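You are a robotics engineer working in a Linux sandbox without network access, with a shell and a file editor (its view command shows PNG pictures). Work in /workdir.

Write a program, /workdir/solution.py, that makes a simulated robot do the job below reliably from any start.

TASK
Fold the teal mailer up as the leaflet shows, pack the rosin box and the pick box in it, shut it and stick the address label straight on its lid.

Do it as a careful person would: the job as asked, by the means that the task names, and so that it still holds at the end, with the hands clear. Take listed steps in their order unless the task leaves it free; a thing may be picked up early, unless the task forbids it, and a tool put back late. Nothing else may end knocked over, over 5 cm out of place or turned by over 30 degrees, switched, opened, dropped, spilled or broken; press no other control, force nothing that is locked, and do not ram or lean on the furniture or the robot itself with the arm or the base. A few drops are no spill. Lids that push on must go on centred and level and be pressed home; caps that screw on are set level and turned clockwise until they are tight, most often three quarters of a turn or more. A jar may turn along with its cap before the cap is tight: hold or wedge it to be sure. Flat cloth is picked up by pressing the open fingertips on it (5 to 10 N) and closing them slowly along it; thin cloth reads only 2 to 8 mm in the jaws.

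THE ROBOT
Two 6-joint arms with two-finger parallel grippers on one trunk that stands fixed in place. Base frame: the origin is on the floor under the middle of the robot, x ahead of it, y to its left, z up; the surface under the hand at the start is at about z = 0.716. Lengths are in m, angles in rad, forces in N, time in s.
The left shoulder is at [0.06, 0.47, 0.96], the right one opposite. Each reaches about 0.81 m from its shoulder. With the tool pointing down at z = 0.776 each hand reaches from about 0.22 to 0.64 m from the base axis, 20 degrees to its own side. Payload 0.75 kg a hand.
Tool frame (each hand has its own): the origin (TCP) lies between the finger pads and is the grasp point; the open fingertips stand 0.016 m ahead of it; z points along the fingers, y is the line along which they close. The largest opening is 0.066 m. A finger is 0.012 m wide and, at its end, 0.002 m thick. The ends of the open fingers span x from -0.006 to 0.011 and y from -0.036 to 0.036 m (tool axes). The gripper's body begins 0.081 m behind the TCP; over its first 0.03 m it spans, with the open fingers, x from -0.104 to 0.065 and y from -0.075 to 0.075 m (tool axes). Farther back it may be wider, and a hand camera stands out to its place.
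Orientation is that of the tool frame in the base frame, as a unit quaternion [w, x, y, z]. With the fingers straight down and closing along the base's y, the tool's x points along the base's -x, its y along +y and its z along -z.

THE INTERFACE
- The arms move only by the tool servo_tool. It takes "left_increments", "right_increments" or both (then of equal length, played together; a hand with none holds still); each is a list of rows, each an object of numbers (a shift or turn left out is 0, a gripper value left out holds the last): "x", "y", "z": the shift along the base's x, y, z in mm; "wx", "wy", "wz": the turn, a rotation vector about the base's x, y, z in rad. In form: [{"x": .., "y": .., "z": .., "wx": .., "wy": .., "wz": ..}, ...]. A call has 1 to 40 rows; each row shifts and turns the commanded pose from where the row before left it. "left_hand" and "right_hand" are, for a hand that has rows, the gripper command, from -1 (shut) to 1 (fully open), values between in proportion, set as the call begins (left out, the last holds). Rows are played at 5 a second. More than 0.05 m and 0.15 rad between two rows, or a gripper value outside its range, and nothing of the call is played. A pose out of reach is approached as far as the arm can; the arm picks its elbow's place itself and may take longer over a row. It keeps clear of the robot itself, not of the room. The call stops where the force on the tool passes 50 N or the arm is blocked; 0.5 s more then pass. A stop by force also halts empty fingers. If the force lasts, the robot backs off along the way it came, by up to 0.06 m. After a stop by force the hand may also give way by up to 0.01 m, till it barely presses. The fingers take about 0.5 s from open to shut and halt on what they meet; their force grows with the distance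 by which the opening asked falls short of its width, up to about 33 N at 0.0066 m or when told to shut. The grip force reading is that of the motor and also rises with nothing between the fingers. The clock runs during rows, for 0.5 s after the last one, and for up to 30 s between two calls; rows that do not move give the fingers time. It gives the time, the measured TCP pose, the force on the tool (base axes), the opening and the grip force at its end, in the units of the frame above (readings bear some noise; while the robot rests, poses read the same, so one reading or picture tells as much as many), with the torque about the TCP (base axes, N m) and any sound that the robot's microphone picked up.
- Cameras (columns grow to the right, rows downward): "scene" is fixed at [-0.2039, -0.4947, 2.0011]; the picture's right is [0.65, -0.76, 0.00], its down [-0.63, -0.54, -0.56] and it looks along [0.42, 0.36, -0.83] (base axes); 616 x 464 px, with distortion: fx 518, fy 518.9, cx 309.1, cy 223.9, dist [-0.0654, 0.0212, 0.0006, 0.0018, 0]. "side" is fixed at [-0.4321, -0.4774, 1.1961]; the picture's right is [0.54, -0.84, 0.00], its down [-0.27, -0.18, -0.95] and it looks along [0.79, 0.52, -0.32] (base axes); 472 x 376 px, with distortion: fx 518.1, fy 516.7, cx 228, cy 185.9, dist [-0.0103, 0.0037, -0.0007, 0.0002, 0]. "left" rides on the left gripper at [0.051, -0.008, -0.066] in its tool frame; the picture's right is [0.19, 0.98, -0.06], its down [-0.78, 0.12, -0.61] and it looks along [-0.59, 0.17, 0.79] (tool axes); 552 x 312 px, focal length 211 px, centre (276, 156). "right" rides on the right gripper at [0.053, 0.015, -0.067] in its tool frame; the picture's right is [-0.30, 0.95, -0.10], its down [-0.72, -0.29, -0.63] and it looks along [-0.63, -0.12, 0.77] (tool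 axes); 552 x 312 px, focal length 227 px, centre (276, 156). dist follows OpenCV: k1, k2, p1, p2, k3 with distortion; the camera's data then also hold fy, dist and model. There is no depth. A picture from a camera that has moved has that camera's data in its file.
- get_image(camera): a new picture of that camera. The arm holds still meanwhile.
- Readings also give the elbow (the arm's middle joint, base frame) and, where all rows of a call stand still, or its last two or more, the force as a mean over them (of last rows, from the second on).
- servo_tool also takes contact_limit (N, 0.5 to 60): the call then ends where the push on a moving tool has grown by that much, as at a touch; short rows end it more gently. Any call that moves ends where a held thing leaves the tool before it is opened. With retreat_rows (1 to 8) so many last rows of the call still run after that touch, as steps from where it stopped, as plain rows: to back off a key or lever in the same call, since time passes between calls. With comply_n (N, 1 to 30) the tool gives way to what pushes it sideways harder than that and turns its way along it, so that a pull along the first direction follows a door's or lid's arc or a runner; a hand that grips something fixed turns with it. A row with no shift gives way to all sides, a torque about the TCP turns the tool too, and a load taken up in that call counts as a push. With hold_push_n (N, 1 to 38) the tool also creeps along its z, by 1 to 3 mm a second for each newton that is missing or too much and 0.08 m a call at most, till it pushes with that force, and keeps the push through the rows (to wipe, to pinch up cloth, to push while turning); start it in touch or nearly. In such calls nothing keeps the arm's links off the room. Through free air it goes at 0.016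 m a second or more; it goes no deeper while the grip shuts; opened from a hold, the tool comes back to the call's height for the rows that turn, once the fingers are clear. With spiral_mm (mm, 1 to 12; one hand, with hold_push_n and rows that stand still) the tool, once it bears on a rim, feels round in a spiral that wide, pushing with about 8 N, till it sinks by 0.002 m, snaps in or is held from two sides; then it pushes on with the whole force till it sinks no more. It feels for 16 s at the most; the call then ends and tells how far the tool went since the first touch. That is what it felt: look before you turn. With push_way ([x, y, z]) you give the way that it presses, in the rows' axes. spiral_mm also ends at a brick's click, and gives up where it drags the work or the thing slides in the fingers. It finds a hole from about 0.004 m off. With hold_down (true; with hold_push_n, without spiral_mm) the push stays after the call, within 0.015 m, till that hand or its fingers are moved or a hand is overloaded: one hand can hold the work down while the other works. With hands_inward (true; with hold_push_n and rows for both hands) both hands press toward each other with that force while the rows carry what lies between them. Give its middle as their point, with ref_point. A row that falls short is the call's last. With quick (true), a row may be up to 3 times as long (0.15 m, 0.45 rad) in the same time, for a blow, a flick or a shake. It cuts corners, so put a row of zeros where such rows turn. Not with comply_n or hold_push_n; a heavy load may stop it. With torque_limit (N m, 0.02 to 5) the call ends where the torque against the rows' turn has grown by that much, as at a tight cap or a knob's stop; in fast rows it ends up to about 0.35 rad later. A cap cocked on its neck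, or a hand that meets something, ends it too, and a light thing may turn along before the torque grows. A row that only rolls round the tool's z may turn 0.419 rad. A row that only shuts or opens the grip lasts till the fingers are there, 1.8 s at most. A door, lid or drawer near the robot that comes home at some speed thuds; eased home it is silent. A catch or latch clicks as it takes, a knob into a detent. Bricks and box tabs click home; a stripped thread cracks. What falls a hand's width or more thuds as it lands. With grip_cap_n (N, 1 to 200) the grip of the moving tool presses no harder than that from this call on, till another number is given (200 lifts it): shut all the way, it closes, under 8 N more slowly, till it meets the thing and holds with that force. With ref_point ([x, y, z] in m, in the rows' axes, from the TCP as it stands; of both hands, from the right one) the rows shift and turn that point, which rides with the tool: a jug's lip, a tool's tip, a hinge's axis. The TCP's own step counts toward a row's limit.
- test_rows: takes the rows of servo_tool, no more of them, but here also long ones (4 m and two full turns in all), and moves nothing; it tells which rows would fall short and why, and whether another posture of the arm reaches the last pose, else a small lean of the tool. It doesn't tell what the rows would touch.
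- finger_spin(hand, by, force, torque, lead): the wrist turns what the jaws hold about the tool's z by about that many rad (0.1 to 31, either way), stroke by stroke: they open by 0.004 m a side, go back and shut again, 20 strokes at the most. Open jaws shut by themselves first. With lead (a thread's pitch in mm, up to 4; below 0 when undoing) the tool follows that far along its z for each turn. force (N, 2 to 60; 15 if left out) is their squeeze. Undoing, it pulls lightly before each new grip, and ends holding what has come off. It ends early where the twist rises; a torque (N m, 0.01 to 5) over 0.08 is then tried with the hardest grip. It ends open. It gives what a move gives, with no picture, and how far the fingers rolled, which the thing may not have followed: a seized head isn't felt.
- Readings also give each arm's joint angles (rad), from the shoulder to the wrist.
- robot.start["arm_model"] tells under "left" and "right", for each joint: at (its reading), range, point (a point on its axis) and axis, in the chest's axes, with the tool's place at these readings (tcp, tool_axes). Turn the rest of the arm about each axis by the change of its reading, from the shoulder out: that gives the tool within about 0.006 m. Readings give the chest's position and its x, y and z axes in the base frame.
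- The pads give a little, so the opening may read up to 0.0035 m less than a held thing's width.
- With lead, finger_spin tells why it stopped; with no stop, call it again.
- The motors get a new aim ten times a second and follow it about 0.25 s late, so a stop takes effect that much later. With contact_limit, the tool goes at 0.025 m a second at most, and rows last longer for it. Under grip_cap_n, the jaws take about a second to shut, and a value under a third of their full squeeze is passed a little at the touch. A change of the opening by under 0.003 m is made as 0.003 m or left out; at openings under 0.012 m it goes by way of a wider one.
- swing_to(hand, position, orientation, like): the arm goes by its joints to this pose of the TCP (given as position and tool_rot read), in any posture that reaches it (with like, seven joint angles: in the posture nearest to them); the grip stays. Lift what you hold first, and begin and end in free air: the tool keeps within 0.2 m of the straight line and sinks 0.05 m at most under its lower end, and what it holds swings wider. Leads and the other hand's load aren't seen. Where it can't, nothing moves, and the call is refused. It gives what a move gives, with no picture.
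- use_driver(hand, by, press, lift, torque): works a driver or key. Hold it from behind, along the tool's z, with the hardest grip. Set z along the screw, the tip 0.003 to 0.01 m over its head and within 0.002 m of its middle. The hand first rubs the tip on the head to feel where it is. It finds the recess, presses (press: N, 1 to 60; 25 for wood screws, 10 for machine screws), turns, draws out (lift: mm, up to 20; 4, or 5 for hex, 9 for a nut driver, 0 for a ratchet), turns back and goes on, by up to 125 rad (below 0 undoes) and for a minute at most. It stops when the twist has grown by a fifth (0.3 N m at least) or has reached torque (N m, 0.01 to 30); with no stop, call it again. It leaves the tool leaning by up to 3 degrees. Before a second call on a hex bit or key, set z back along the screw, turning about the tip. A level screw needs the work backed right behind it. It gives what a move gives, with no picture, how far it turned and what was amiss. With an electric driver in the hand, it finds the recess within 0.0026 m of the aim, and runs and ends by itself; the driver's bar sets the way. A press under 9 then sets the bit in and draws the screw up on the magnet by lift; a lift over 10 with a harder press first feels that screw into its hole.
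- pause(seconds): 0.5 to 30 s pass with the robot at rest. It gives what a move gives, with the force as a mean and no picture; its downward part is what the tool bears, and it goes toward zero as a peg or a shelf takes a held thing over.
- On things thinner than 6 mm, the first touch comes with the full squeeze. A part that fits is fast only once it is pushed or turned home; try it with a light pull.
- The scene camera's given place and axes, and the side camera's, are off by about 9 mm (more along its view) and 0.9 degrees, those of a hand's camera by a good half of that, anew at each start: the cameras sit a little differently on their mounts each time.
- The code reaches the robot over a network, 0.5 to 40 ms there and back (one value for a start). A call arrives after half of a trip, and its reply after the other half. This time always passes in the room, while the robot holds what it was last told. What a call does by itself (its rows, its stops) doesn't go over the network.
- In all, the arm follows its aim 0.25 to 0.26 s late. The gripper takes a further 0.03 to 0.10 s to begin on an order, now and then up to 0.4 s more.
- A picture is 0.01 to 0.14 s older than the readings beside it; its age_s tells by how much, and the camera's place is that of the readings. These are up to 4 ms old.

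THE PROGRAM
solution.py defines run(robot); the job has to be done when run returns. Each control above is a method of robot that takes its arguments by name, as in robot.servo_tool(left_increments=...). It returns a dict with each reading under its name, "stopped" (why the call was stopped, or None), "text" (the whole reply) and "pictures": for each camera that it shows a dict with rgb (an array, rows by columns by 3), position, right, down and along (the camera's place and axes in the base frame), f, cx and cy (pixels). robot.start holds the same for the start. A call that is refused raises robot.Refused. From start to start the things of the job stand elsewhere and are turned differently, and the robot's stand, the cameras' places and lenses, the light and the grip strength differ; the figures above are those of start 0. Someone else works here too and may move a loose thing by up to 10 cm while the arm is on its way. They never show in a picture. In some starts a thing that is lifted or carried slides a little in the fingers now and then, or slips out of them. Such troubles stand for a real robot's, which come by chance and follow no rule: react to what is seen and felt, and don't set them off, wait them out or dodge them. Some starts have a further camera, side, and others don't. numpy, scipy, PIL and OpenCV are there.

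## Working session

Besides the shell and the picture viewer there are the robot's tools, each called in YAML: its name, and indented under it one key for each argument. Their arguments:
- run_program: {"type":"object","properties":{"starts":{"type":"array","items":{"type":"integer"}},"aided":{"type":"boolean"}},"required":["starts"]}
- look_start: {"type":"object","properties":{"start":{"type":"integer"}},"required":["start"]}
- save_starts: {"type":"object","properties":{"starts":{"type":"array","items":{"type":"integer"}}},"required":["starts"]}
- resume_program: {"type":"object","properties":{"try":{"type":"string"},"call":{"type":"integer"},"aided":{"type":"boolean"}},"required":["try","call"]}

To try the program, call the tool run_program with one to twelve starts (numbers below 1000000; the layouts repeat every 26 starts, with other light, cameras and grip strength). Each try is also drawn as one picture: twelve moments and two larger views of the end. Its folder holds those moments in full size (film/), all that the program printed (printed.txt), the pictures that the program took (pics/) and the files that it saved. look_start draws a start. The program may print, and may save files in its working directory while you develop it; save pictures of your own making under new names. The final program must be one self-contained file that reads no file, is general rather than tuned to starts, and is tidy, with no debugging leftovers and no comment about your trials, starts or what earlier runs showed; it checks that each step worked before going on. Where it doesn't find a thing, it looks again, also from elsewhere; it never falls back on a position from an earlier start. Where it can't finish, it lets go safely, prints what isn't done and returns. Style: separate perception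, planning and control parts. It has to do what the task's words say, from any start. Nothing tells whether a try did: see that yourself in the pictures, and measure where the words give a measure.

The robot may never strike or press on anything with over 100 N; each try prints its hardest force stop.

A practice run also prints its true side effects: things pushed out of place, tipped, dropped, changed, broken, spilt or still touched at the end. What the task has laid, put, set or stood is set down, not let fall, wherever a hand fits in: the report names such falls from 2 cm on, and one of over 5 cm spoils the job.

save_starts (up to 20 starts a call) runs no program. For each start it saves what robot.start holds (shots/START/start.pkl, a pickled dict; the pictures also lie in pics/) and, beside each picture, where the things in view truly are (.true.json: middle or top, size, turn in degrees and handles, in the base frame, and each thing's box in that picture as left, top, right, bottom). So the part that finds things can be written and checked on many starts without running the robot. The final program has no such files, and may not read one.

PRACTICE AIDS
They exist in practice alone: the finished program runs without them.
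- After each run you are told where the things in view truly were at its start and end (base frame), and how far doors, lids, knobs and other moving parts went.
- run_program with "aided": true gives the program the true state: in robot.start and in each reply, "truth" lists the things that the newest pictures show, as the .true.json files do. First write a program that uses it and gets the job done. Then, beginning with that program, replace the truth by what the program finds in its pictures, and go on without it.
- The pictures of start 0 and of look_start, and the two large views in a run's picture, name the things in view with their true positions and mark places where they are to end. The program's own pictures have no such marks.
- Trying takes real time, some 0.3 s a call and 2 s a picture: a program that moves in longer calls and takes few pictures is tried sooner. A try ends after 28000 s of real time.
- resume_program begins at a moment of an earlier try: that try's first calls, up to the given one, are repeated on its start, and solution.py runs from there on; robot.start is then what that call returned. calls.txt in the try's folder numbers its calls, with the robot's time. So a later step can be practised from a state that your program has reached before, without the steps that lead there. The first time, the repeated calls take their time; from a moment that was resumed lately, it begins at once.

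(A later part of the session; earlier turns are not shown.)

```bash
cd /workdir && cat src/c_perception.py
```

```text
# ======================================================================================
# Perception
# ======================================================================================

class View:
    """One picture with its lens."""

    def __init__(self, camera, data):
        self.camera = camera
        self.rgb = cv2.GaussianBlur(np.asarray(data["rgb"], np.float32), (0, 0), 0.7)
        self.focal = np.array([data["f"], data.get("fy", data["f"])], float)
        self.centre = np.array([data["cx"], data["cy"]], float)
        if "dist" in data:
            lens = np.array([[self.focal[0], 0, self.centre[0]], [0, self.focal[1], self.centre[1]], [0, 0, 1]])
            self.rgb = cv2.undistort(self.rgb, lens, np.asarray(data["dist"], float))
        u, _, vt = np.linalg.svd(np.c_[data["right"], data["down"], data["along"]])
        self.stated = Pose(data["position"], u @ vt)
        self.pose = self.stated
        self.size = np.array(self.rgb.shape[1::-1])

    def project(self, points):
        local = (points - self.pose.p) @ self.pose.R
        return self.centre + self.focal * local[..., :2] / np.maximum(local[..., 2:], 1e-3)

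    def rays(self, pixels):
        flat = (np.asarray(pixels, float) - self.centre) / self.focal
        return np.concatenate([flat, np.ones_like(flat[..., :1])], axis=-1) @ self.pose.R.T

    def on_level(self, pixels, height):
        rays = self.rays(pixels)
        return self.pose.p + rays * (height - self.pose.p[2]) / np.minimum(rays[..., 2:], -1e-3)

    def shows(self, points, margin=4):
        pixels = self.project(points)
        ahead = (points - self.pose.p) @ self.pose.R[:, 2] > 0.02
        return ahead & np.all((pixels > margin) & (pixels < self.size - 1 - margin), axis=-1)

    def across(self, points, tangents, outwards):
        """Pixels of edge points, the edges' outward normals there, and pixels per metre along these."""
        pixels = self.project(points)
        along = unit(self.project(points + 1e-4 * tangents) - pixels)
        normals = np.c_[along[:, 1], -along[:, 0]]
        normals *= np.where(np.sum((self.project(points + 1e-4 * outwards) - pixels) * normals, 1) < 0, -1, 1)[:, None]
        slopes = np.stack([np.sum((self.project(points + 1e-5 * e) - pixels) * normals, 1) / 1e-5
                           for e in (EX, EY, EZ)], axis=1)
        return pixels, normals, slopes

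    @staticmethod
    def sample(image, pixels):
        return map_coordinates(image, [pixels[..., 1], pixels[..., 0]], order=1, mode="nearest")

    @property
    def brightness(self):
        return self.rgb.max(axis=2)

    @property
    def teal_excess(self):
        return np.minimum(self.rgb[..., 1], self.rgb[..., 2]) - self.rgb[..., 0]

    @property
    def tealness(self):
        return self.teal_excess / (self.teal_excess + 2 * self.rgb[..., 0] + 30)


def find_steps(view, pixels, normals, reach, signal, inside, outside):
    """Along each normal, the offset at which the signal drops from an inside to an outside pixel."""
    offsets = np.arange(-np.ceil(reach.max()) - 3, np.ceil(reach.max()) + 3.1, 0.5)
    lines = pixels[:, None] + offsets[None, :, None] * normals[:, None]
    drop = -gaussian_filter1d(view.sample(signal, lines), 1.5, axis=1, order=1)
    fits = np.roll(view.sample(inside.astype(np.float32), lines) > 0.5, 6, axis=1)
    fits &= np.roll(view.sample(outside.astype(np.float32), lines) > 0.5, -6, axis=1)
    fits &= (np.abs(offsets) <= reach[:, None]) & np.all((lines > 2) & (lines < view.size - 3), axis=2)
    fits &= (drop >= np.roll(drop, 1, axis=1)) & (drop >= np.roll(drop, -1, axis=1)) & (drop > 0.5)
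    best = (drop * fits * np.exp(-(offsets / reach[:, None]) ** 2)).argmax(axis=1).clip(1, len(offsets) - 2)
    rows = np.arange(len(pixels))
    before, peak, after = drop[rows, best - 1], drop[rows, best], drop[rows, best + 1]
    refined = offsets[best] + 0.25 * np.clip((before - after) / (before - 2 * peak + after - 1e-9), -2, 2)
    return refined, fits[rows, best]


def cut_edges(spacing=4 * MM):
    """Samples of the blank's cut edges: panel index, point, tangent and outward direction."""
    rows = []
    for index, panel in enumerate(PANELS.values()):
        for a, b in zip(panel.outline, np.roll(panel.outline, -1, axis=0)):
            length, tangent = np.linalg.norm(b - a), unit(b - a)
            outward = cross(tangent, EZ)
            for along in np.arange(2.5 * MM, length - 2 * MM, spacing):
                beyond = (a + along * tangent + 1 * MM * outward)[:2] / MM
                if all(cv2.pointPolygonTest((other.outline[:, :2] / MM).astype(np.float32), tuple(beyond), False) < 0
                       for other in PANELS.values()):
                    rows.append((index, a + along * tangent, tangent, outward))
    return tuple(np.array(column) for column in zip(*rows))


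CUT_EDGES = cut_edges()


def card_hits(poses, origin, targets):
    """For rays from origin through the targets: how far (target = 1) each meets card, else infinity."""
    nearest = np.full(len(targets), np.inf)
    for name, panel in PANELS.items():
        to_flat = poses[name].inverse()
        start = to_flat(origin)
        rays = to_flat(targets) - start
        reach = -start[2] / np.where(np.abs(rays[:, 2]) < 1e-9, 1e-9, rays[:, 2])
        hits = start[:2] + reach[:, None] * rays[:, :2]
        corners = panel.outline[:, :2]
        sides = np.roll(corners, -1, axis=0) - corners
        relative = hits[:, None] - corners
        inside = np.all(sides[:, 0] * relative[..., 1] - sides[:, 1] * relative[..., 0] >= 0, axis=1)
        nearest = np.where(inside & (reach > 0), np.minimum(nearest, reach), nearest)
    return nearest


class World:
    """A Kalman filter over the arms' and cameras' errors and the mailer's pose and creases.

    Its frame is near the base frame, with the table level.
    """

    DRIFT = np.array([2, 2, 3, 4, 4, 4]) * 1e-3

    def __init__(self, start):
        self.arms = {hand: Kinematics(start, hand) for hand in HANDS}
        self.joints = {hand: self.arms[hand].read(start) for hand in HANDS}
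        self.travel = {hand: np.zeros(6) for hand in HANDS}
        self.opening = {hand: start[hand + "_width"] for hand in HANDS}
        self.mounts = {hand: self.arms[hand].forward(self.joints[hand]).inverse()
                       * View(hand, start["pictures"][hand]).stated for hand in HANDS}
        spreads = {"mailer": [0.1, 0.1, 8 * MM, 1e-4, 1e-4, 1.0], "creases": [1e-3] * len(CREASES)}
        for camera in ("scene", "side"):
            spreads[camera] = [7 * MM] * 3 + [0.01] * 3
        for hand in HANDS:
            spreads[hand, "offset"] = [0.015, 0.02, 0.02, 0.03, 0.03, 0.03]
            spreads[hand, "drift"] = self.DRIFT
            spreads[hand, "backlash"] = [0.002] * 6
            spreads[hand, "flex"] = [1e-6, 1e-3, 3e-3, 0.015, 0.015, 0.03]
            spreads[hand, "base"] = [4 * MM] * 3 + [0.008] * 3
            spreads[hand, "mount"] = [4.5 * MM] * 3 + [0.006] * 3
        ends = np.cumsum([len(spread) for spread in spreads.values()])
        self.at = {key: np.arange(end - len(spreads[key]), end) for key, end in zip(spreads, ends)}
        self.at.update({name: self.at["creases"][[i]] for i, name in enumerate(CREASES)})
        self.state = np.zeros(ends[-1])
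        self.cov = np.diag(np.concatenate(list(spreads.values())) ** 2)
        self.state[self.at["mailer"][2]] = 0.72
        for hand in HANDS:
            self.state[self.at[hand, "backlash"]] = 0.0015

    def __getitem__(self, key):
        return self.state[self.at[key]]

    # ---- what the state says -----------------------------------------------------------

    @property
    def mailer(self):
        x = self["mailer"]
        return Pose(x[:3], rotation([x[3], x[4], 0]) @ rotation(EZ * x[5]))

    @property
    def table(self):
        return self["mailer"][2] - CARD / 2

    @property
    def creases(self):
        return dict(zip(CREASES, self["creases"]))

    def base(self, hand):
        error = self[hand, "base"]
        return Pose.about(self.arms[hand].points[0], error[3:], 1).shifted(error[:3])

    def joint_error(self, hand, q, travel):
        """True less read joint angles; travel is -1..1 by the way that each joint last went."""
        return (self[hand, "offset"] + self[hand, "drift"] - self[hand, "backlash"] * travel
                + self[hand, "flex"] * self.arms[hand].gravity(q))

    def true_joints(self, hand):
        return self.joints[hand] + self.joint_error(hand, self.joints[hand], self.travel[hand])

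    def tool(self, hand):
        return self.base(hand) * self.arms[hand].forward(self.true_joints(hand))

    def tip(self, hand):
        return self.tool(hand) * TIP

    def mount(self, hand):
        return self.mounts[hand].nudged(self[hand, "mount"])

    def place(self, view):
        """Give the view its best pose; returns how that pose moves with the state."""
        camera = view.camera
        motion = np.zeros((6, len(self.state)))
        if camera not in HANDS:
            view.pose = view.stated.nudged(self[camera])
            motion[:, self.at[camera]] = np.eye(6)
            return motion
        arm, tool = self.arms[camera], self.tool(camera)
        view.pose = tool * self.mount(camera)
        J = arm.jacobian(self.true_joints(camera), view.pose.p)
        by_base = np.eye(6)
        by_base[:3, 3:] = cross(np.eye(3), view.pose.p - arm.points[0]).T
        for part, block in (("offset", J), ("drift", J), ("backlash", -J * self.travel[camera]),
                            ("flex", J * arm.gravity(self.joints[camera])), ("base", by_base),
                            ("mount", np.kron(np.eye(2), tool.R))):
            motion[:, self.at[camera, part]] = block
        return motion

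    # ---- what changes it ---------------------------------------------------------------

    def follow(self, reading):
        """Take in the readings after a move."""
        for hand in HANDS:
            q = self.arms[hand].read(reading)
            moved = q - self.joints[hand]
            self.joints[hand] = q
            self.opening[hand] = reading[hand + "_width"]
            self.travel[hand] = np.clip(self.travel[hand] + moved / 0.005, -1, 1)
            kept = np.exp(-np.linalg.norm(moved) / 1.0)
            index = self.at[hand, "drift"]
            self.state[index] *= kept
            self.cov[index] *= kept
            self.cov[:, index] *= kept
            self.cov[index, index] += (1 - kept ** 2) * self.DRIFT ** 2

    def assume(self, index, values, spreads):
        self.state[index] = values
        self.cov[index] = 0
        self.cov[:, index] = 0
        self.cov[index, index] = np.square(spreads)

    def assume_mailer(self, pose, shift, turn):
        self.assume(self.at["mailer"][[0, 1, 5]], [pose.p[0], pose.p[1], pose.yaw], [shift, shift, turn])

    def loosen_mailer(self, shift, turn):
        index = self.at["mailer"][[0, 1, 5]]
        self.cov[index, index] += np.square([shift, shift, turn])

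    def assume_creases(self, degrees, spread_degrees):
        for name, angle in degrees.items():
            self.assume(self.at[name], angle * DEG, spread_degrees * DEG)

    def _fit(self, measure, rounds=(1, 0.7, 0.5, 0.3, 0.15, 0.07, 0, 0)):
        """Iterated robust update. measure(reach_of) gives residuals in pixels, their slopes by the
        state and the number of edge points looked for. Returns how many fit, and their share."""
        prior, information = self.state.copy(), np.linalg.inv(self.cov)
        for share in rounds:
            def reach_of(slopes):
                spread = np.sqrt(np.sum((slopes @ self.cov) * slopes, axis=1))
                return np.maximum(share * np.minimum(2.5 * spread, 45), 3.0)

            residuals, slopes, sought = measure(reach_of)
            if len(residuals) < 10:
                self.state = prior
                return 0, 0.0
            scale, step = reach_of(slopes) / 4, np.zeros_like(prior)
            for widen in (4, 2, 1, 1):
                weights = 1 / (1 + ((residuals - slopes @ step) / (widen * scale)) ** 2) / (1 + scale) ** 2
                total = information + (slopes.T * weights) @ slopes
                step = np.linalg.solve(total, (slopes.T * weights) @ residuals + information @ (prior - self.state))
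            self.state = self.state + step
        self.cov = np.linalg.inv(total)
        self.cov = (self.cov + self.cov.T) / 2
        good = int(np.sum(np.abs(residuals - slopes @ step) < 1.2))
        return good, good / sought

    def _update(self, measure, least_share):
        before = self.state.copy(), self.cov.copy()
        good, share = self._fit(measure)
        if share < least_share:
            self.state, self.cov = before
        return good, share

    def see_fingers(self, view):
        """Fit a hand camera's seat to the outline of that hand's open fingers."""
        hand = view.camera
        points, tangents, outwards = finger_outline(self.opening[hand])
        brightness = view.brightness

        def measure(reach_of):
            view.pose = self.mount(hand)
            pixels, normals, by_point = view.across(points, tangents, outwards)
            slopes = np.zeros((len(points), len(self.state)))
            slopes[:, self.at[hand, "mount"]] = -np.c_[by_point, cross(points - view.pose.p, by_point)]
            offsets, found = find_steps(view, pixels, normals, reach_of(slopes), -brightness,
                                        brightness < 75, brightness > 80)
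            return offsets[found], slopes[found], len(points)

        return self._update(measure, 0.6)

    def see_mailer(self, view, least_share=0.4):
        """Fit everything to the mailer's outline against what lies behind it."""
        owners, flat_points, flat_tangents, flat_outwards = CUT_EDGES
        signal, tealness = view.teal_excess, view.tealness
        inside, outside = tealness > 0.1, (tealness < 0) & (view.brightness > 70)

        def measure(reach_of):
            camera_motion = self.place(view)
            poses = panel_poses(self.mailer, self.creases)
            turns = np.array([poses[name].R for name in PANELS])[owners]
            points = np.einsum("nij,nj->ni", turns, flat_points) + np.array([poses[name].p for name in PANELS])[owners]
            tangents, outwards = (np.einsum("nij,nj->ni", turns, v) for v in (flat_tangents, flat_outwards))
            sight = unit(view.pose.p - points)
            facing = np.sum(sight * turns[:, :, 2], axis=1)
            points = points + turns[:, :, 2] * (np.sign(facing) * CARD / 2)[:, None]
            pixels, normals, by_point = view.across(points, tangents, outwards)
            clear = np.isinf(card_hits(poses, view.pose.p, view.pose.p + view.rays(pixels + 5 * normals)))
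            keep = view.shows(points) & clear & (np.abs(facing) > 0.15)
            keep &= view.sample(view.brightness, pixels) > 50
            if not keep.any():
                return [], [], 1
            points, by_point = points[keep], by_point[keep]
            slopes = -np.c_[by_point, cross(points - view.pose.p, by_point)] @ camera_motion
            slopes[:, self.at["mailer"]] = np.c_[by_point, cross(points - self.mailer.p, by_point)]
            for index, name in enumerate(PANELS):
                mine = owners[keep] == index
                while name != "floor" and mine.any():
                    panel = PANELS[name]
                    swing = cross(poses[name].R @ panel.axis, points[mine] - poses[name](panel.pivot))
                    slopes[mine, self.at[name][0]] = np.sum(swing * by_point[mine], axis=1)
                    name = panel.parent
            offsets, found = find_steps(view, pixels[keep], normals[keep], reach_of(slopes), signal, inside, outside)
            view.matches = pixels[keep], normals[keep], offsets, found, owners[keep]
            return offsets[found], slopes[found], len(points)

        result = self._update(measure, least_share)
        self.place(view)
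        return result


def locate_blank(world, views, cell=4 * MM):
    """Rough pose of the flat blank: its shape matched to the teal seen on the table. Also a score."""
    xs, ys = np.arange(-0.1, 0.9, cell), np.arange(-0.64, 0.64, cell)
    grid = np.stack([*np.meshgrid(xs, ys), np.full((len(ys), len(xs)), world.table + CARD)], axis=-1)
    evidence = np.zeros(grid.shape[:2], np.float32)
    for view in views:
        world.place(view)
        votes = (view.tealness > 0.12).astype(np.float32) - ((view.tealness < -0.03) & (view.brightness > 80))
        evidence += view.sample(votes, view.project(grid)) * view.shows(grid)
    half = int(0.29 / cell)
    best = (-np.inf, None)
    for yaw in np.arange(-180, 180, 3) * DEG:
        shape = np.zeros((2 * half + 1,) * 2, np.float32)
        for panel in PANELS.values():
            corners = (panel.outline @ rotation(EZ * yaw).T)[:, :2] / cell + half
            cv2.fillConvexPoly(shape, np.round(corners * 16).astype(np.int32), 1.0, shift=4)
        _, score, _, (column, row) = cv2.minMaxLoc(cv2.matchTemplate(evidence, shape, cv2.TM_CCORR))
        if score / shape.sum() > best[0]:
            best = score / shape.sum(), Pose([xs[column + half], ys[row + half], 0], rotation(EZ * yaw))
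    return best
```

```bash
cd /workdir && cat src/d_control.py
```

```text
# ======================================================================================
# Control
# ======================================================================================

class Trouble(Exception):
    """A step cannot be done or did not work."""


def row(twist):
    return dict(zip(("x", "y", "z", "wx", "wy", "wz"), np.r_[twist[:3] / MM, twist[3:]].tolist()))


class Servo:
    """Learns how far one soft arm rests from its command, so that commands can lead by that much.

    Its unknowns: the error of the command as booked here (6), and each joint's friction (6) and sag (6).
    """

    STIFFNESS = np.array([100, 265, 227, 78, 37, 10.0])

    def __init__(self, arm, q):
        self.arm = arm
        self.state = np.r_[np.zeros(6), 3, 19, 10, 5, 5, 6, 0, 3.7, 1.5, 16, 3, 0] * 1e-3
        self.cov = np.diag(np.square(np.r_[np.zeros(6), 2, 6, 4, 2, 2, 2, 0.1, 0.7, 1.5, 8, 8, 20] * 1e-3))
        self.way = np.zeros(6)
        self.rebook(q)

    def rebook(self, q):
        """Guess the robot's own command anew, after it has set it by itself."""
        self.command = self.arm.forward(q + self.lead(q, 0))
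        self.state[:6] = 0
        self.cov[:6] = 0
        self.cov[:, :6] = 0
        self.cov[:6, :6] = np.diag([0.012] * 3 + [0.04] * 3) ** 2

    @staticmethod
    def loaded(weight):
        """The friction of the two big joints grows with the weight that they bear."""
        return np.r_[1, 0.4 + 0.6 * abs(weight[1]) / 7, 0.6 + 0.4 * abs(weight[2]) / 3, 1, 1, 1]

    def lead(self, q, way):
        weight = self.arm.gravity(q)
        return self.state[6:12] * self.loaded(weight) * way - self.state[12:] * weight

    def learn(self, q, settled):
        """Update from where the arm came to rest in free air; settled marks joints that kept one way."""
        aim = self.arm.inverse(self.command, q)
        if aim is None:
            return
        weight = self.arm.gravity(q)
        to_joints = np.linalg.pinv(self.arm.jacobian(aim), 1e-3)
        slopes = np.c_[-to_joints[:, :3], -to_joints[:, 3:] @ self.command.R,
                       np.diag(self.way * self.loaded(weight)), -np.diag(weight)]
        noise = np.where(settled, [0.002, 0.003, 0.004, 0.005, 0.005, 0.005], self.state[6:12] + 0.005)
        surprise = aim - q - slopes @ self.state
        self.cov += np.diag(np.square(np.r_[[0.1] * 3, [0.2] * 3, [0.15] * 6, 0, 0.03, 0.08, 0.5, 0.5, 1] * 1e-3))
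        expected = slopes @ self.cov @ slopes.T
        noise = noise ** 2 * np.maximum(1, surprise ** 2 / (np.diag(expected) + noise ** 2) / 3)
        gain = self.cov @ slopes.T @ np.linalg.inv(expected + np.diag(noise))
        self.state += gain @ surprise
        self.cov -= gain @ slopes @ self.cov
        self.command = self.command.nudged(np.r_[self.state[:3], self.command.R @ self.state[3:6]])
        self.state[:6] = 0


class Arms:
    """Moves the fingertips along paths given in the world's frame."""

    def __init__(self, robot, world):
        self.robot, self.world = robot, world
        self.reading = robot.start
        self.servos = {hand: Servo(world.arms[hand], world.joints[hand]) for hand in HANDS}
        self.push = {hand: np.zeros(6) for hand in HANDS}
        self.heard = ""

    def look(self, camera):
        view = View(camera, self.robot.get_image(camera=camera)["pictures"][camera])
        self.world.place(view)
        return view

    def _call(self, **arguments):
        self.reading = self.robot.servo_tool(**arguments)
        self.world.follow(self.reading)
        self.heard += self.reading["text"]
        return not self.reading["stopped"] and "out of reach" not in self.reading["text"]

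    def _take_over(self, moving):
        """After a stop both commands are the measured poses: book that, and restore an idle hand's."""
        for hand, servo in self.servos.items():
            wanted = servo.command
            if hand in moving or self.reading["stopped"]:
                servo.rebook(self.world.joints[hand])
            if hand not in moving:
                idle, owed = hand, servo.command.twist_to(wanted)
        if len(moving) == 1 and self.reading["stopped"]:
            self.servos[idle].command = self.servos[idle].command.nudged(owed)
            self._call(**{idle + "_increments": [row(owed / 3)] * 3})

    def joint_path(self, hand, tips, seed=None):
        """True joint angles for each fingertip pose, or None if one is out of reach."""
        arm, to_base, from_tip = self.world.arms[hand], self.world.base(hand).inverse(), TIP.inverse()
        path = [self.world.true_joints(hand) if seed is None else seed]
        for tip in tips:
            path.append(arm.inverse(to_base * tip * from_tip, path[-1]))
            if path[-1] is None:
                return None
        return np.array(path) if arm.slack(np.array(path[1:])) > -0.02 else None

    def swing(self, hand, goal):
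        """Poses along the straight line to the goal, turned as the joints would turn them."""
        arm, base, start = self.world.arms[hand], self.world.base(hand), self.world.tip(hand)
        first = self.world.true_joints(hand)
        last = arm.posture(base.inverse() * goal * TIP.inverse(), first)
        if last is None:
            raise Trouble(f"the {hand} hand cannot reach where it has to go")
        return [Pose(start.p + share * (goal.p - start.p), base.R @ arm.forward(first + share * (last - first)).R)
                for share in (0.25, 0.5, 0.75, 1)]

    def _rows(self, hand, tips, pushes):
        """Rows that lead the soft joints so that the fingertips follow the poses and give the pushes."""
        world, servo, arm = self.world, self.servos[hand], self.world.arms[hand]
        path = self.joint_path(hand, tips)
        if path is None:
            raise Trouble(f"the {hand} hand cannot reach where it has to go")
        rows, travel = [], world.travel[hand]
        for before, true, push in zip(path, path[1:], pushes):
            to_joints = (arm.jacobian(true, (arm.forward(true) * TIP).p) / servo.STIFFNESS).T
            load, more_load = to_joints @ push, to_joints @ (push - self.push[hand])
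            servo.way = np.clip(servo.way + (true - before + more_load) / 0.0015, -1, 1)
            travel = np.clip(travel + (true - before) / 0.0015, -1, 1)
            q = true - world.joint_error(hand, true, travel)
            command = arm.forward(np.clip(q + servo.lead(q, servo.way) + load, *(arm.limits + [0.01, -0.01]).T))
            step = servo.command.twist_to(command)
            step /= max(1, np.linalg.norm(step[:3]) / 0.049, np.linalg.norm(step[3:]) / 0.148)
            servo.command, self.push[hand] = servo.command.nudged(step), push
            rows.append(row(step))
        last = np.diff(path[-6:], axis=0)
        return rows, np.all(last * servo.way > -1e-4, axis=0) & (np.abs(last.sum(axis=0)) > 0.006)

    def move(self, paths, speed=0.12, push=None, grip=None, free=False, carrying=False, **options):
        """Take each hand through its list of fingertip poses, the lists in step with each other.

        push: the force and torque that a hand is to exert (one for the path, or one for each pose);
        grip: its opening; free: nothing is touched, so the servo may learn from the move;
        carrying: it matters if something slips from the fingers.
        """
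        paths = {hand: [path] if isinstance(path, Pose) else list(path) for hand, path in paths.items()}
        count = max(map(len, paths.values()))
        corners, forces = {}, {}
        for hand, path in paths.items():
            corners[hand] = [self.world.tip(hand)] + path + path[-1:] * (count - len(path))
            wanted = np.broadcast_to((push or {}).get(hand, np.zeros(6)), (count, 6))
            forces[hand] = np.vstack([self.push[hand], wanted])
        tips, pushes = {hand: [] for hand in paths}, {hand: [] for hand in paths}
        for i in range(count):
            twists = {hand: corners[hand][i].twist_to(corners[hand][i + 1]) for hand in paths}
            steps = int(max(max(np.linalg.norm(t[:3]) / (0.2 * speed), np.linalg.norm(t[3:]) / 0.11)
                            for t in twists.values())) + 1
            shares = list(np.arange(1, steps + 1) / steps)
            if i == count - 1:
                shares[-1:] = [1 - 0.4 / steps, 1 - 0.1 / steps, 1]
            for hand in paths:
                tips[hand] += [corners[hand][i].nudged(twists[hand] * s) for s in shares]
                pushes[hand] += [forces[hand][i] * (1 - s) + forces[hand][i + 1] * s for s in shares]
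        options.update({hand + "_hand": float(np.clip(2 * width / FULL_OPENING - 1, -1, 1))
                        for hand, width in (grip or {}).items()})
        done, total = 0, len(next(iter(tips.values())))
        if any(self.joint_path(hand, tips[hand]) is None for hand in paths):
            raise Trouble("a hand cannot reach where it has to go")
        while done < total:
            plans = {hand: self._rows(hand, tips[hand][done:done + 40], pushes[hand][done:done + 40]) for hand in paths}
            if self._call(**{hand + "_increments": rows for hand, (rows, _) in plans.items()}, **options):
                done += 40
                continue
            slipped = re.search(r"stopped in row (\d+).*held thing left", self.reading["text"])
            self._take_over(paths)
            if carrying or not slipped:
                raise Trouble("a move was cut short")
            done, free = done + int(slipped[1]), False
        if free:
            for hand, (_, settled) in plans.items():
                self.servos[hand].learn(self.world.joints[hand], settled)

    def reach(self, paths, within=1.5 * MM, **options):
        """A move through free air, corrected until the fingertips are where they should be."""
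        self.move(paths, free=True, **options)
        goals = {hand: path[-1] for hand, path in paths.items()}
        for _ in range(3):
            off = {hand: [goal] for hand, goal in goals.items()
                   if np.linalg.norm(goal.p - self.world.tip(hand).p) > within}
            if off:
                self.move(off, speed=0.06, free=True)

    def grip(self, hand, width, **options):
        self._call(**{hand + "_increments": [{"x": 0.0}] * 3,
                      hand + "_hand": float(np.clip(2 * width / FULL_OPENING - 1, -1, 1))}, **options)
        return self.world.opening[hand]
```

```bash
cd /workdir && cat src/f_job.py
```

```text
# ======================================================================================
# The job
# ======================================================================================

PARKED = Place(230, -40, 150, out=10, fore=10, twist=45)
HOLD = Place(146, 0, 3, out=44)
HOLD_WALL = Place(72, -10, 68, out=72)
CLAMP = Place(89.7, -36, 44, fore=17, twist=-90)


class Job:
    def __init__(self, robot):
        self.world = World(robot.start)
        self.arms = Arms(robot, self.world)

    # ---- moving about the mailer -------------------------------------------------------

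    def poses(self, hand, places):
        return [self.world.mailer * place.pose(hand) for place in places]

    def together(self, places, openings=None, **options):
        """Take each hand through its places."""
        turn = self.world.mailer.R
        self.arms.move({hand: self.poses(hand, path) for hand, path in places.items()},
                       push={hand: [(place.wrench(hand) @ turn.T).ravel() for place in path] for hand, path in places.items()},
                       grip={hand: width * MM for hand, width in (openings or {}).items() if width is not None}, **options)

    def go(self, hand, *places, opening=None, **options):
        self.together({hand: places}, {hand: opening}, **options)

    def fly(self, hand, first, *places, opening=None):
        poses = self.poses(hand, (first, *places))
        self.arms.move({hand: self.arms.swing(hand, poses[0]) + poses[1:]}, speed=0.2, free=True,
                       grip=None if opening is None else {hand: opening * MM})

    def settle(self, hand, *places, within=1.5, opening=None):
        self.arms.reach({hand: self.poses(hand, places)}, within * MM,
                        grip=None if opening is None else {hand: opening * MM})

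    @staticmethod
    def above(place):
        return place.moved(x=60, y=-15, z=30) if place.values["z"] > 50 else place.moved(x=5, z=100)

    def hold(self, hand, place=HOLD, force=20, opening=60):
        self.fly(hand, self.above(place), place.moved(z=10), opening=opening)
        self.go(hand, place, place.but(press=force), speed=0.04)

    def unhold(self, hand, place=HOLD):
        self.go(hand, place, place.moved(z=5), place.moved(z=15), self.above(place))
        self.fly(hand, PARKED)

    def clamp(self, hand):
        self.fly(hand, CLAMP.moved(x=20, y=-30, z=70), opening=44)
        self.survey(hand)
        self.settle(hand, CLAMP.moved(y=-8, z=35), CLAMP)
        self.arms.grip(hand, 0)
        self.go(hand, CLAMP.but(press=14))

    def unclamp(self, hand):
        self.go(hand, CLAMP)
        self.go(hand, CLAMP, CLAMP, CLAMP.moved(y=-10, z=30), CLAMP.moved(x=20, y=-40, z=70), opening=44)
        self.fly(hand, PARKED)

    def calibrate(self):
        world, arms = self.world, self.arms
        pictures = arms.robot.start["pictures"]
        score, pose = locate_blank(world, [View(camera, data) for camera, data in pictures.items()])
        world.assume_mailer(pose, 12 * MM, 0.05)
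        aside = {hand: Pose([0.3, -0.3 * SIDE[hand], 0.98], np.diag([-1.0, 1, -1])) for hand in HANDS}
        arms.move(aside, free=True)
        for camera in set(pictures) - set(HANDS):
            world.see_mailer(arms.look(camera))
        for hand in HANDS:
            for place in (Place(40, 70, 170, fore=-5, twist=90), Place(30, 0, 130, out=15, twist=63), Place(10, 60, 110),
                          Place(120, 30, 70, out=25), Place(130, -40, 70, fore=-10, twist=-59), Place(100, -30, 60, out=10),
                          Place(120, 80, 60, out=30, twist=90), Place(130, 20, 90, out=-5, twist=121)):
                self.fly(hand, place)
                view = arms.look(hand)
                if place.values["z"] > 120:
                    world.see_fingers(view)
                world.see_mailer(view)
            arms.move({hand: arms.swing(hand, aside[hand])}, free=True)

    def survey(self, hand, **expected):
        pass

    def drag(self, goal, grip=Place(125, 10, 1.5, twist=90), pull=3, press=6, lean=5):
        """Slide the flat blank under two fingertips that trail behind their hands."""
        start = self.world.mailer
        stations = [start.nudged(start.twist_to(goal) * share) for share in (0, 0, 0.02, 0.25, 0.5, 0.75, 1)]
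        paths, pushes = {}, {}
        for hand in HANDS:
            upright = [station * grip.pose(hand) for station in stations]
            way = unit(upright[-1].p - upright[0].p)
            paths[hand] = [pose.nudged(np.r_[0, 0, 0, cross(EZ, way) * lean * DEG]) for pose in upright]
            pushes[hand] = [np.r_[along * way - down * EZ, 0, 0, 0] for along, down in [(0, 0), (0, press)] + [(pull, press)] * 5]
        self.arms.move({hand: [path[0].shifted(80 * MM * EZ), path[0].shifted(10 * MM * EZ)] for hand, path in paths.items()},
                       grip=dict.fromkeys(HANDS, 0), free=True, speed=0.2)
        self.arms.move(paths, speed=0.06, push=pushes)
        self.world.assume_mailer(goal, 6 * MM, 0.04)
        self.arms.move({hand: [path[-1], path[-1].shifted(100 * MM * EZ)] for hand, path in paths.items()})

    # ---- folding -----------------------------------------------------------------------

    def point(self, hand, place):
        """Where the point of the hand that the place speaks of is now (mailer's frame, mm, as for the right hand)."""
        on_hand = place.pose(hand).inverse()(place.but(aside=0).pose(hand).p)
        return (self.world.mailer.inverse() * self.world.tip(hand))(on_hand) * [SIDE[hand], 1, 1] / MM

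    def pinch_up(self, hand, pivot, lean, way):
        """Raise a flat flap a little: one finger presses at the pivot, the other bites the flap's edge."""
        def leaning(angle, opening=66, press=0):
            return pivot.but(**{lean: way * angle}, press=press, aside=np.sign(pivot.values["aside"]) * opening / 2)

        self.fly(hand, pivot.moved(z=100), pivot.moved(z=30), opening=66)
        self.survey(hand)
        self.settle(hand, pivot.moved(z=5))
        self.go(hand, pivot, pivot.but(press=16), speed=0.03)
        card = self.point(hand, pivot)[2]
        self.go(hand, leaning(-4.2, press=16))
        table = self.point(hand, leaning(0, -66))[2]
        self.go(hand, leaning(np.clip((table - card) / 66 / DEG, -3.6, -1.5), press=16))
        opening = self.arms.grip(hand, 0, grip_cap_n=9) / MM
        if not 54 < opening < 65:
            raise Trouble("the finger missed the flap's edge")
        pivot = pivot.moved(**{"y" if lean == "fore" else "x": -3 * way if lean == "fore" else -3})
        self.go(hand, *[leaning(angle, opening, 20) for angle in (0, 4, 10, 16, 22)])
        self.go(hand, leaning(22, press=8), leaning(22), leaning(22).moved(z=5), leaning(22).moved(z=60),
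                opening=66, grip_cap_n=200)

    def raise_back_wall(self, hand):
        holder, held = OTHER[hand], Place(40, -15, 3, out=44)
        self.pinch_up(hand, Place(106, 51.3, 1.5, aside=-33), "fore", 1)
        hook = Place(107, 119, 0, out=5, fore=-6, aside=27)
        self.fly(hand, hook.moved(z=40), opening=54)
        self.hold(holder, held)
        self.survey(hand)
        self.settle(hand, hook.moved(z=15), hook.moved(z=2))
        path = [hook.but(z=-1.5, press=6), hook.but(y=106, z=-1.5, press=4)]
        for angle in np.linspace(15, 88, 7):
            fore = max(-6, angle - 68)
            reach, height = polar(61, angle) - polar(np.interp(angle, (45, 75), (2, 7)), 85 + fore)
            path.append(hook.but(x=105, y=47 + reach, z=height, fore=fore, out=np.interp(angle, (15, 60), (5, 22))))
        self.go(hand, *path)
        self.arms.robot.pause(seconds=6)
        self.go(hand, *[place.moved(y=5, z=4) for place in path[:4:-1]], path[5].moved(x=8, y=5, z=35),
                path[5].moved(x=70, y=-25, z=75))
        self.unhold(holder, held)

    def fold_back_wall(self, hand):
        def pushing(angle):
            reach, height = polar(np.interp(angle, (45, 110), (90, 63)), angle) - polar(4, angle + 90)
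            return Place(np.interp(angle, (45, 110), (66, 71)), 54 + reach, height, out=np.interp(angle, (130, 160), (66, 58)))

        holder = OTHER[hand]
        self.hold(holder)
        behind = pushing(45).but(y=180, z=32, out=64)
        self.fly(hand, behind.moved(x=120, y=-60, z=70), opening=0)
        self.survey(hand)
        self.go(hand, behind.moved(x=85, z=10), behind, free=True)
        self.go(hand, behind.but(y=155, z=58), *map(pushing, np.linspace(45, 163, 14)), pushing(163).but(press=4))
        self.arms.robot.pause(seconds=20)
        self.go(hand, *map(pushing, np.linspace(150, 75, 7)), pushing(75).moved(y=35), pushing(75).moved(x=110, y=35, z=20))
        self.fly(hand, PARKED)
        self.unhold(holder)

    def fold_front_wall(self, hand):
        holder = OTHER[hand]
        self.pinch_up(hand, Place(99, -51.3, 1.5, aside=33), "fore", -1)
        hook = Place(-5, -120, 60, out=8, fore=5, aside=-33)
        self.fly(hand, hook, opening=66)
        self.hold(holder)
        self.survey(hand)
        path = [hook.but(y=-121, z=-1.5, out=5, press=6), hook.but(y=-109, z=-1.5, out=5, press=4)]
        for angle in np.linspace(25, 165, 15):
            reach, height = polar(61, angle) - polar(13, max(angle, 60)) - polar(1.5, angle + 90)
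            path.append(hook.but(y=-52 - reach, z=height, fore=np.interp(angle, (30, 150), (5, 30)),
                                 aside=-33 if angle < 70 else -22))
        self.settle(hand, path[0].moved(z=20), path[0].moved(z=3))
        self.go(hand, *path[:7], speed=0.1)
        self.go(hand, *path[7:], path[-1].but(press=4), speed=0.1, opening=44)
        self.arms.robot.pause(seconds=4)
        self.go(hand, *path[:8:-1], path[8].but(y=-70, z=55), path[8].but(y=-75, z=75), path[8].but(x=100, y=-80, z=100), speed=0.15)
        self.unhold(holder)

    def fold_ears(self, hand):
        holder = OTHER[hand]
        self.survey(hand)
        self.hold(holder)
        for end in (1, -1):
            track = ((36, -26, 10, 46), (39, 0, 11, 47), (34, 22, 19, 52), (25, 35, 26, 55), (12, 40, 32, 58),
                     (-3, 38, 35, 60), (-16, 31, 36, 61), (-23, 19, 37, 62))
            path = [Place(90 + x, end * (54 - y), z, out=out, aside=-24 * end) for x, y, z, out in track]
            start = path[0].but(x=100, y=106 * end, z=16, out=50, aside=0)
            self.fly(hand, start.moved(x=55, z=100), start.moved(x=30, z=50), start, opening=0)
            self.go(hand, start.but(x=115, y=96 * end), path[0].but(aside=0), path[1].but(aside=0))
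            self.go(hand, path[2], opening=48)
            self.go(hand, *path[3:], speed=0.03)
            pinch = path[-1].but(y=end * 50, aside=0)
            self.go(hand, pinch, pinch, pinch, opening=9)
            self.arms.robot.pause(seconds=2)
            self.go(hand, *path[:2:-1], path[3].moved(x=22, z=15), path[3].moved(x=30, z=85), opening=48)
        self.fly(hand, PARKED)
        self.unhold(holder)

    def roll_side(self, hand, held):
        other = OTHER[hand]
        self.pinch_up(hand, Place(159, 0, 1.5, twist=-90, aside=33), "out", -1)
        hook = Place(227, -8, 3, out=4, fore=4, twist=-90, aside=-33)
        self.go(hand, hook.moved(z=45), opening=66, free=True)
        self.hold(other, held)
        self.survey(hand)
        self.go(hand, hook, free=True)
        curl = ((216, 3), (211, 22), (200, 45), (180, 73), (150, 92), (115, 104), (85, 104))
        self.go(hand, *[hook.but(x=x, z=z, fore=np.interp(x, (120, 200), (16, 4))) for x, z in curl])
        self.go(hand, hook.but(x=140, z=125, fore=16), hook.but(x=240, y=-20, z=135))
        top = Place(62, 15, 74, out=72)
        self.fly(hand, top.but(x=215, z=130, out=25), top.but(x=200, z=62, out=30), opening=14)
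        self.go(hand, top.but(x=165, z=62, out=38), top.but(x=135, z=80, out=50), top.but(x=100, z=98, out=66), top.but(x=70, z=97), top.but(z=85, press=2),
                top.but(press=10), speed=0.08)
        self.go(hand, top.but(z=68, press=20))
        self.arms.robot.pause(seconds=8)
        self.go(hand, top, top.moved(z=20), top.moved(x=80, z=50), top.moved(x=150, y=-30, z=70))

    def lock_side(self, hand):
        def pushing(angle):
            reach, height = polar(np.interp(angle, (50, 80), (62, 54)), angle) + polar(2.5, angle - 90)
            return Place(93.2 + reach, -3, height, out=17, fore=8, twist=-90, aside=-25)

        def squeezing(lean, opening, depth):
            place = pushing(90).but(out=lean, aside=-opening / 2)
            x, z = np.array([96, 64.5]) - polar(depth, 90 - lean) - polar(0.089 * depth * (lean < 0), -lean)
            return place.but(x=max(x, 97) if lean > 0 else x, z=z)

        self.arms.heard = ""
        self.fly(hand, pushing(30).moved(x=80, z=100), pushing(30).moved(x=35, z=30), opening=50)
        self.go(hand, *map(pushing, (45, 55, 65, 76, 88)), squeezing(8, 50, 12), squeezing(-10, 50, 20))
        for lean, opening, depth in ((-24, 42, 32), (-24, 33, 34), (-22, 26, 35), (-19, 0, 36)):
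            self.go(hand, squeezing(lean, max(opening, 21), depth), opening=opening)
        return self.seat(hand, squeezing(-19, 21, 36))

    def seat(self, hand, shut):
        self.arms.heard = ""
        self.go(hand, shut, opening=0, grip_cap_n=8)
        for force in (12, 18, 23, 28, 33):
            if self.arms.heard.count("click") < 2:
                self.go(hand, shut.but(press=force, inward=-3))
        self.go(hand, shut.moved(z=4))
        self.go(hand, Place(89, -3, 32, out=-15, fore=8, twist=-90), opening=40, grip_cap_n=200)
        if self.arms.heard.count("click") < 2:
            raise Trouble("the tabs did not click into their slots")
        self.go(hand, Place(89, -3, 45, out=-8, fore=8, twist=-90), Place(89, -3, 80, fore=8, twist=-90),
                Place(130, -20, 120, fore=8, twist=-90))

    def fold_side(self, hand, held):
        self.roll_side(hand, held)
        self.lock_side(hand)
        self.fly(hand, PARKED)
        self.unhold(OTHER[hand], held)

    def fold_tuck(self, hand):
        """Take the tuck flap by its side edge and roll it over with the wrist."""
        self.survey(hand)
        _, y, z = panel_poses(Pose(), self.world.creases)["tuck"](PANELS["tuck"].pivot) / MM

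        def rolled(angle):
            up, ahead = polar(32, angle)
            return Place(54, y - ahead, z + up, out=90, twist=180, fore=angle)

        self.fly(hand, rolled(0).but(x=150, y=0, z=230), rolled(0).but(x=105), opening=40)
        self.settle(hand, rolled(0))
        self.arms.grip(hand, 0)
        self.go(hand, *[rolled(angle).moved(fore=min(angle, 12)) for angle in np.linspace(10, 150, 15)], opening=0)
        self.arms.robot.pause(seconds=8)
        self.go(hand, *map(rolled, np.linspace(140, 90, 6)))
        self.go(hand, rolled(90), rolled(90), rolled(90).but(x=100), rolled(90).moved(x=110, y=-30), opening=36)

    def fold_wing(self, hand):
        self.survey(hand)
        _, y, z = panel_poses(Pose(), self.world.creases)["lid"]([0, 172 * MM, 0]) / MM
        track = ((42, 0), (37, 23), (27, 37), (13, 43), (-3, 41), (-17, 33), (-24, 20))
        path = [Place(82 + x, y - ahead, z, out=72, aside=-24) for x, ahead in track]
        start = path[0].but(y=y + 22, aside=0)
        self.fly(hand, start.moved(x=70, y=-50, z=20), start.moved(x=40), start, opening=0)
        self.go(hand, path[0].but(aside=0))
        self.go(hand, path[1], opening=48)
        self.go(hand, *path[2:], speed=0.04)
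        pinch = path[-1].but(y=y - 4, aside=0)
        self.go(hand, pinch, pinch, pinch, opening=9)
        self.arms.robot.pause(seconds=1)
        self.go(hand, *path[:2:-1], path[2], path[2].moved(x=50), opening=48)

    def shut_lid(self, hand):
        """Bring the lid down with one fingertip on it and the other bending the tuck flap under."""
        self.survey(hand)
        creases = self.world.creases
        hinge = np.array([54.0, 0]) + polar(63, creases["back"] / DEG)

        def touching(lid, tuck):
            crease = hinge + polar(104.7, 90 + lid)
            return (crease - polar(42, 90 + lid) + polar(1.5, lid),
                    crease + polar(26, 90 + lid + tuck) + polar(1.5, lid + tuck))

        def wedge(lid, tuck, opening=None):
            on_lid, on_tuck = touching(lid, tuck)
            lean = np.arctan2(*(on_lid - on_tuck)[::-1]) / DEG
            return Place(5, *on_tuck, fore=max(lean, -12), aside=-(opening or np.linalg.norm(on_lid - on_tuck)) / 2)

        def pressing(lid, fore, opening):
            return Place(5, *touching(lid, 0)[0], fore=fore, aside=opening / 2)

        lid, tuck = (creases["back"] + creases["lid"]) / DEG - 90, creases["tuck"] / DEG
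        self.arms.heard = ""
        self.fly(hand, wedge(lid, tuck, 48).moved(x=120, y=-40, z=40), opening=48)
        self.settle(hand, wedge(lid, tuck, 48).moved(z=35), wedge(lid, tuck, 48).moved(z=6))
        self.go(hand, *[wedge(a, b, 48).but(press=4) for a, b in np.linspace((lid, tuck), (44, 100), 8)], speed=0.04)
        self.go(hand, wedge(47, 112).but(press=4), opening=42)
        self.go(hand, wedge(50, 125).but(press=4), opening=36)
        self.go(hand, *[wedge(angle, 125).but(press=4) for angle in (56, 62, 68, 73)], speed=0.04)
        self.go(hand, pressing(74, 10, 44).but(press=3), opening=44)
        self.go(hand, pressing(75, -2, 54).but(press=3), opening=54)
        self.go(hand, *[pressing(angle, -2, 54).but(press=5) for angle in (80, 85, 90)], speed=0.04)
        for force in (10, 16, 22):
            if "click" not in self.arms.heard:
                self.go(hand, pressing(90, -2, 54).but(press=force))
        self.go(hand, pressing(90, -2, 54), pressing(90, -2, 54).moved(z=70))
```

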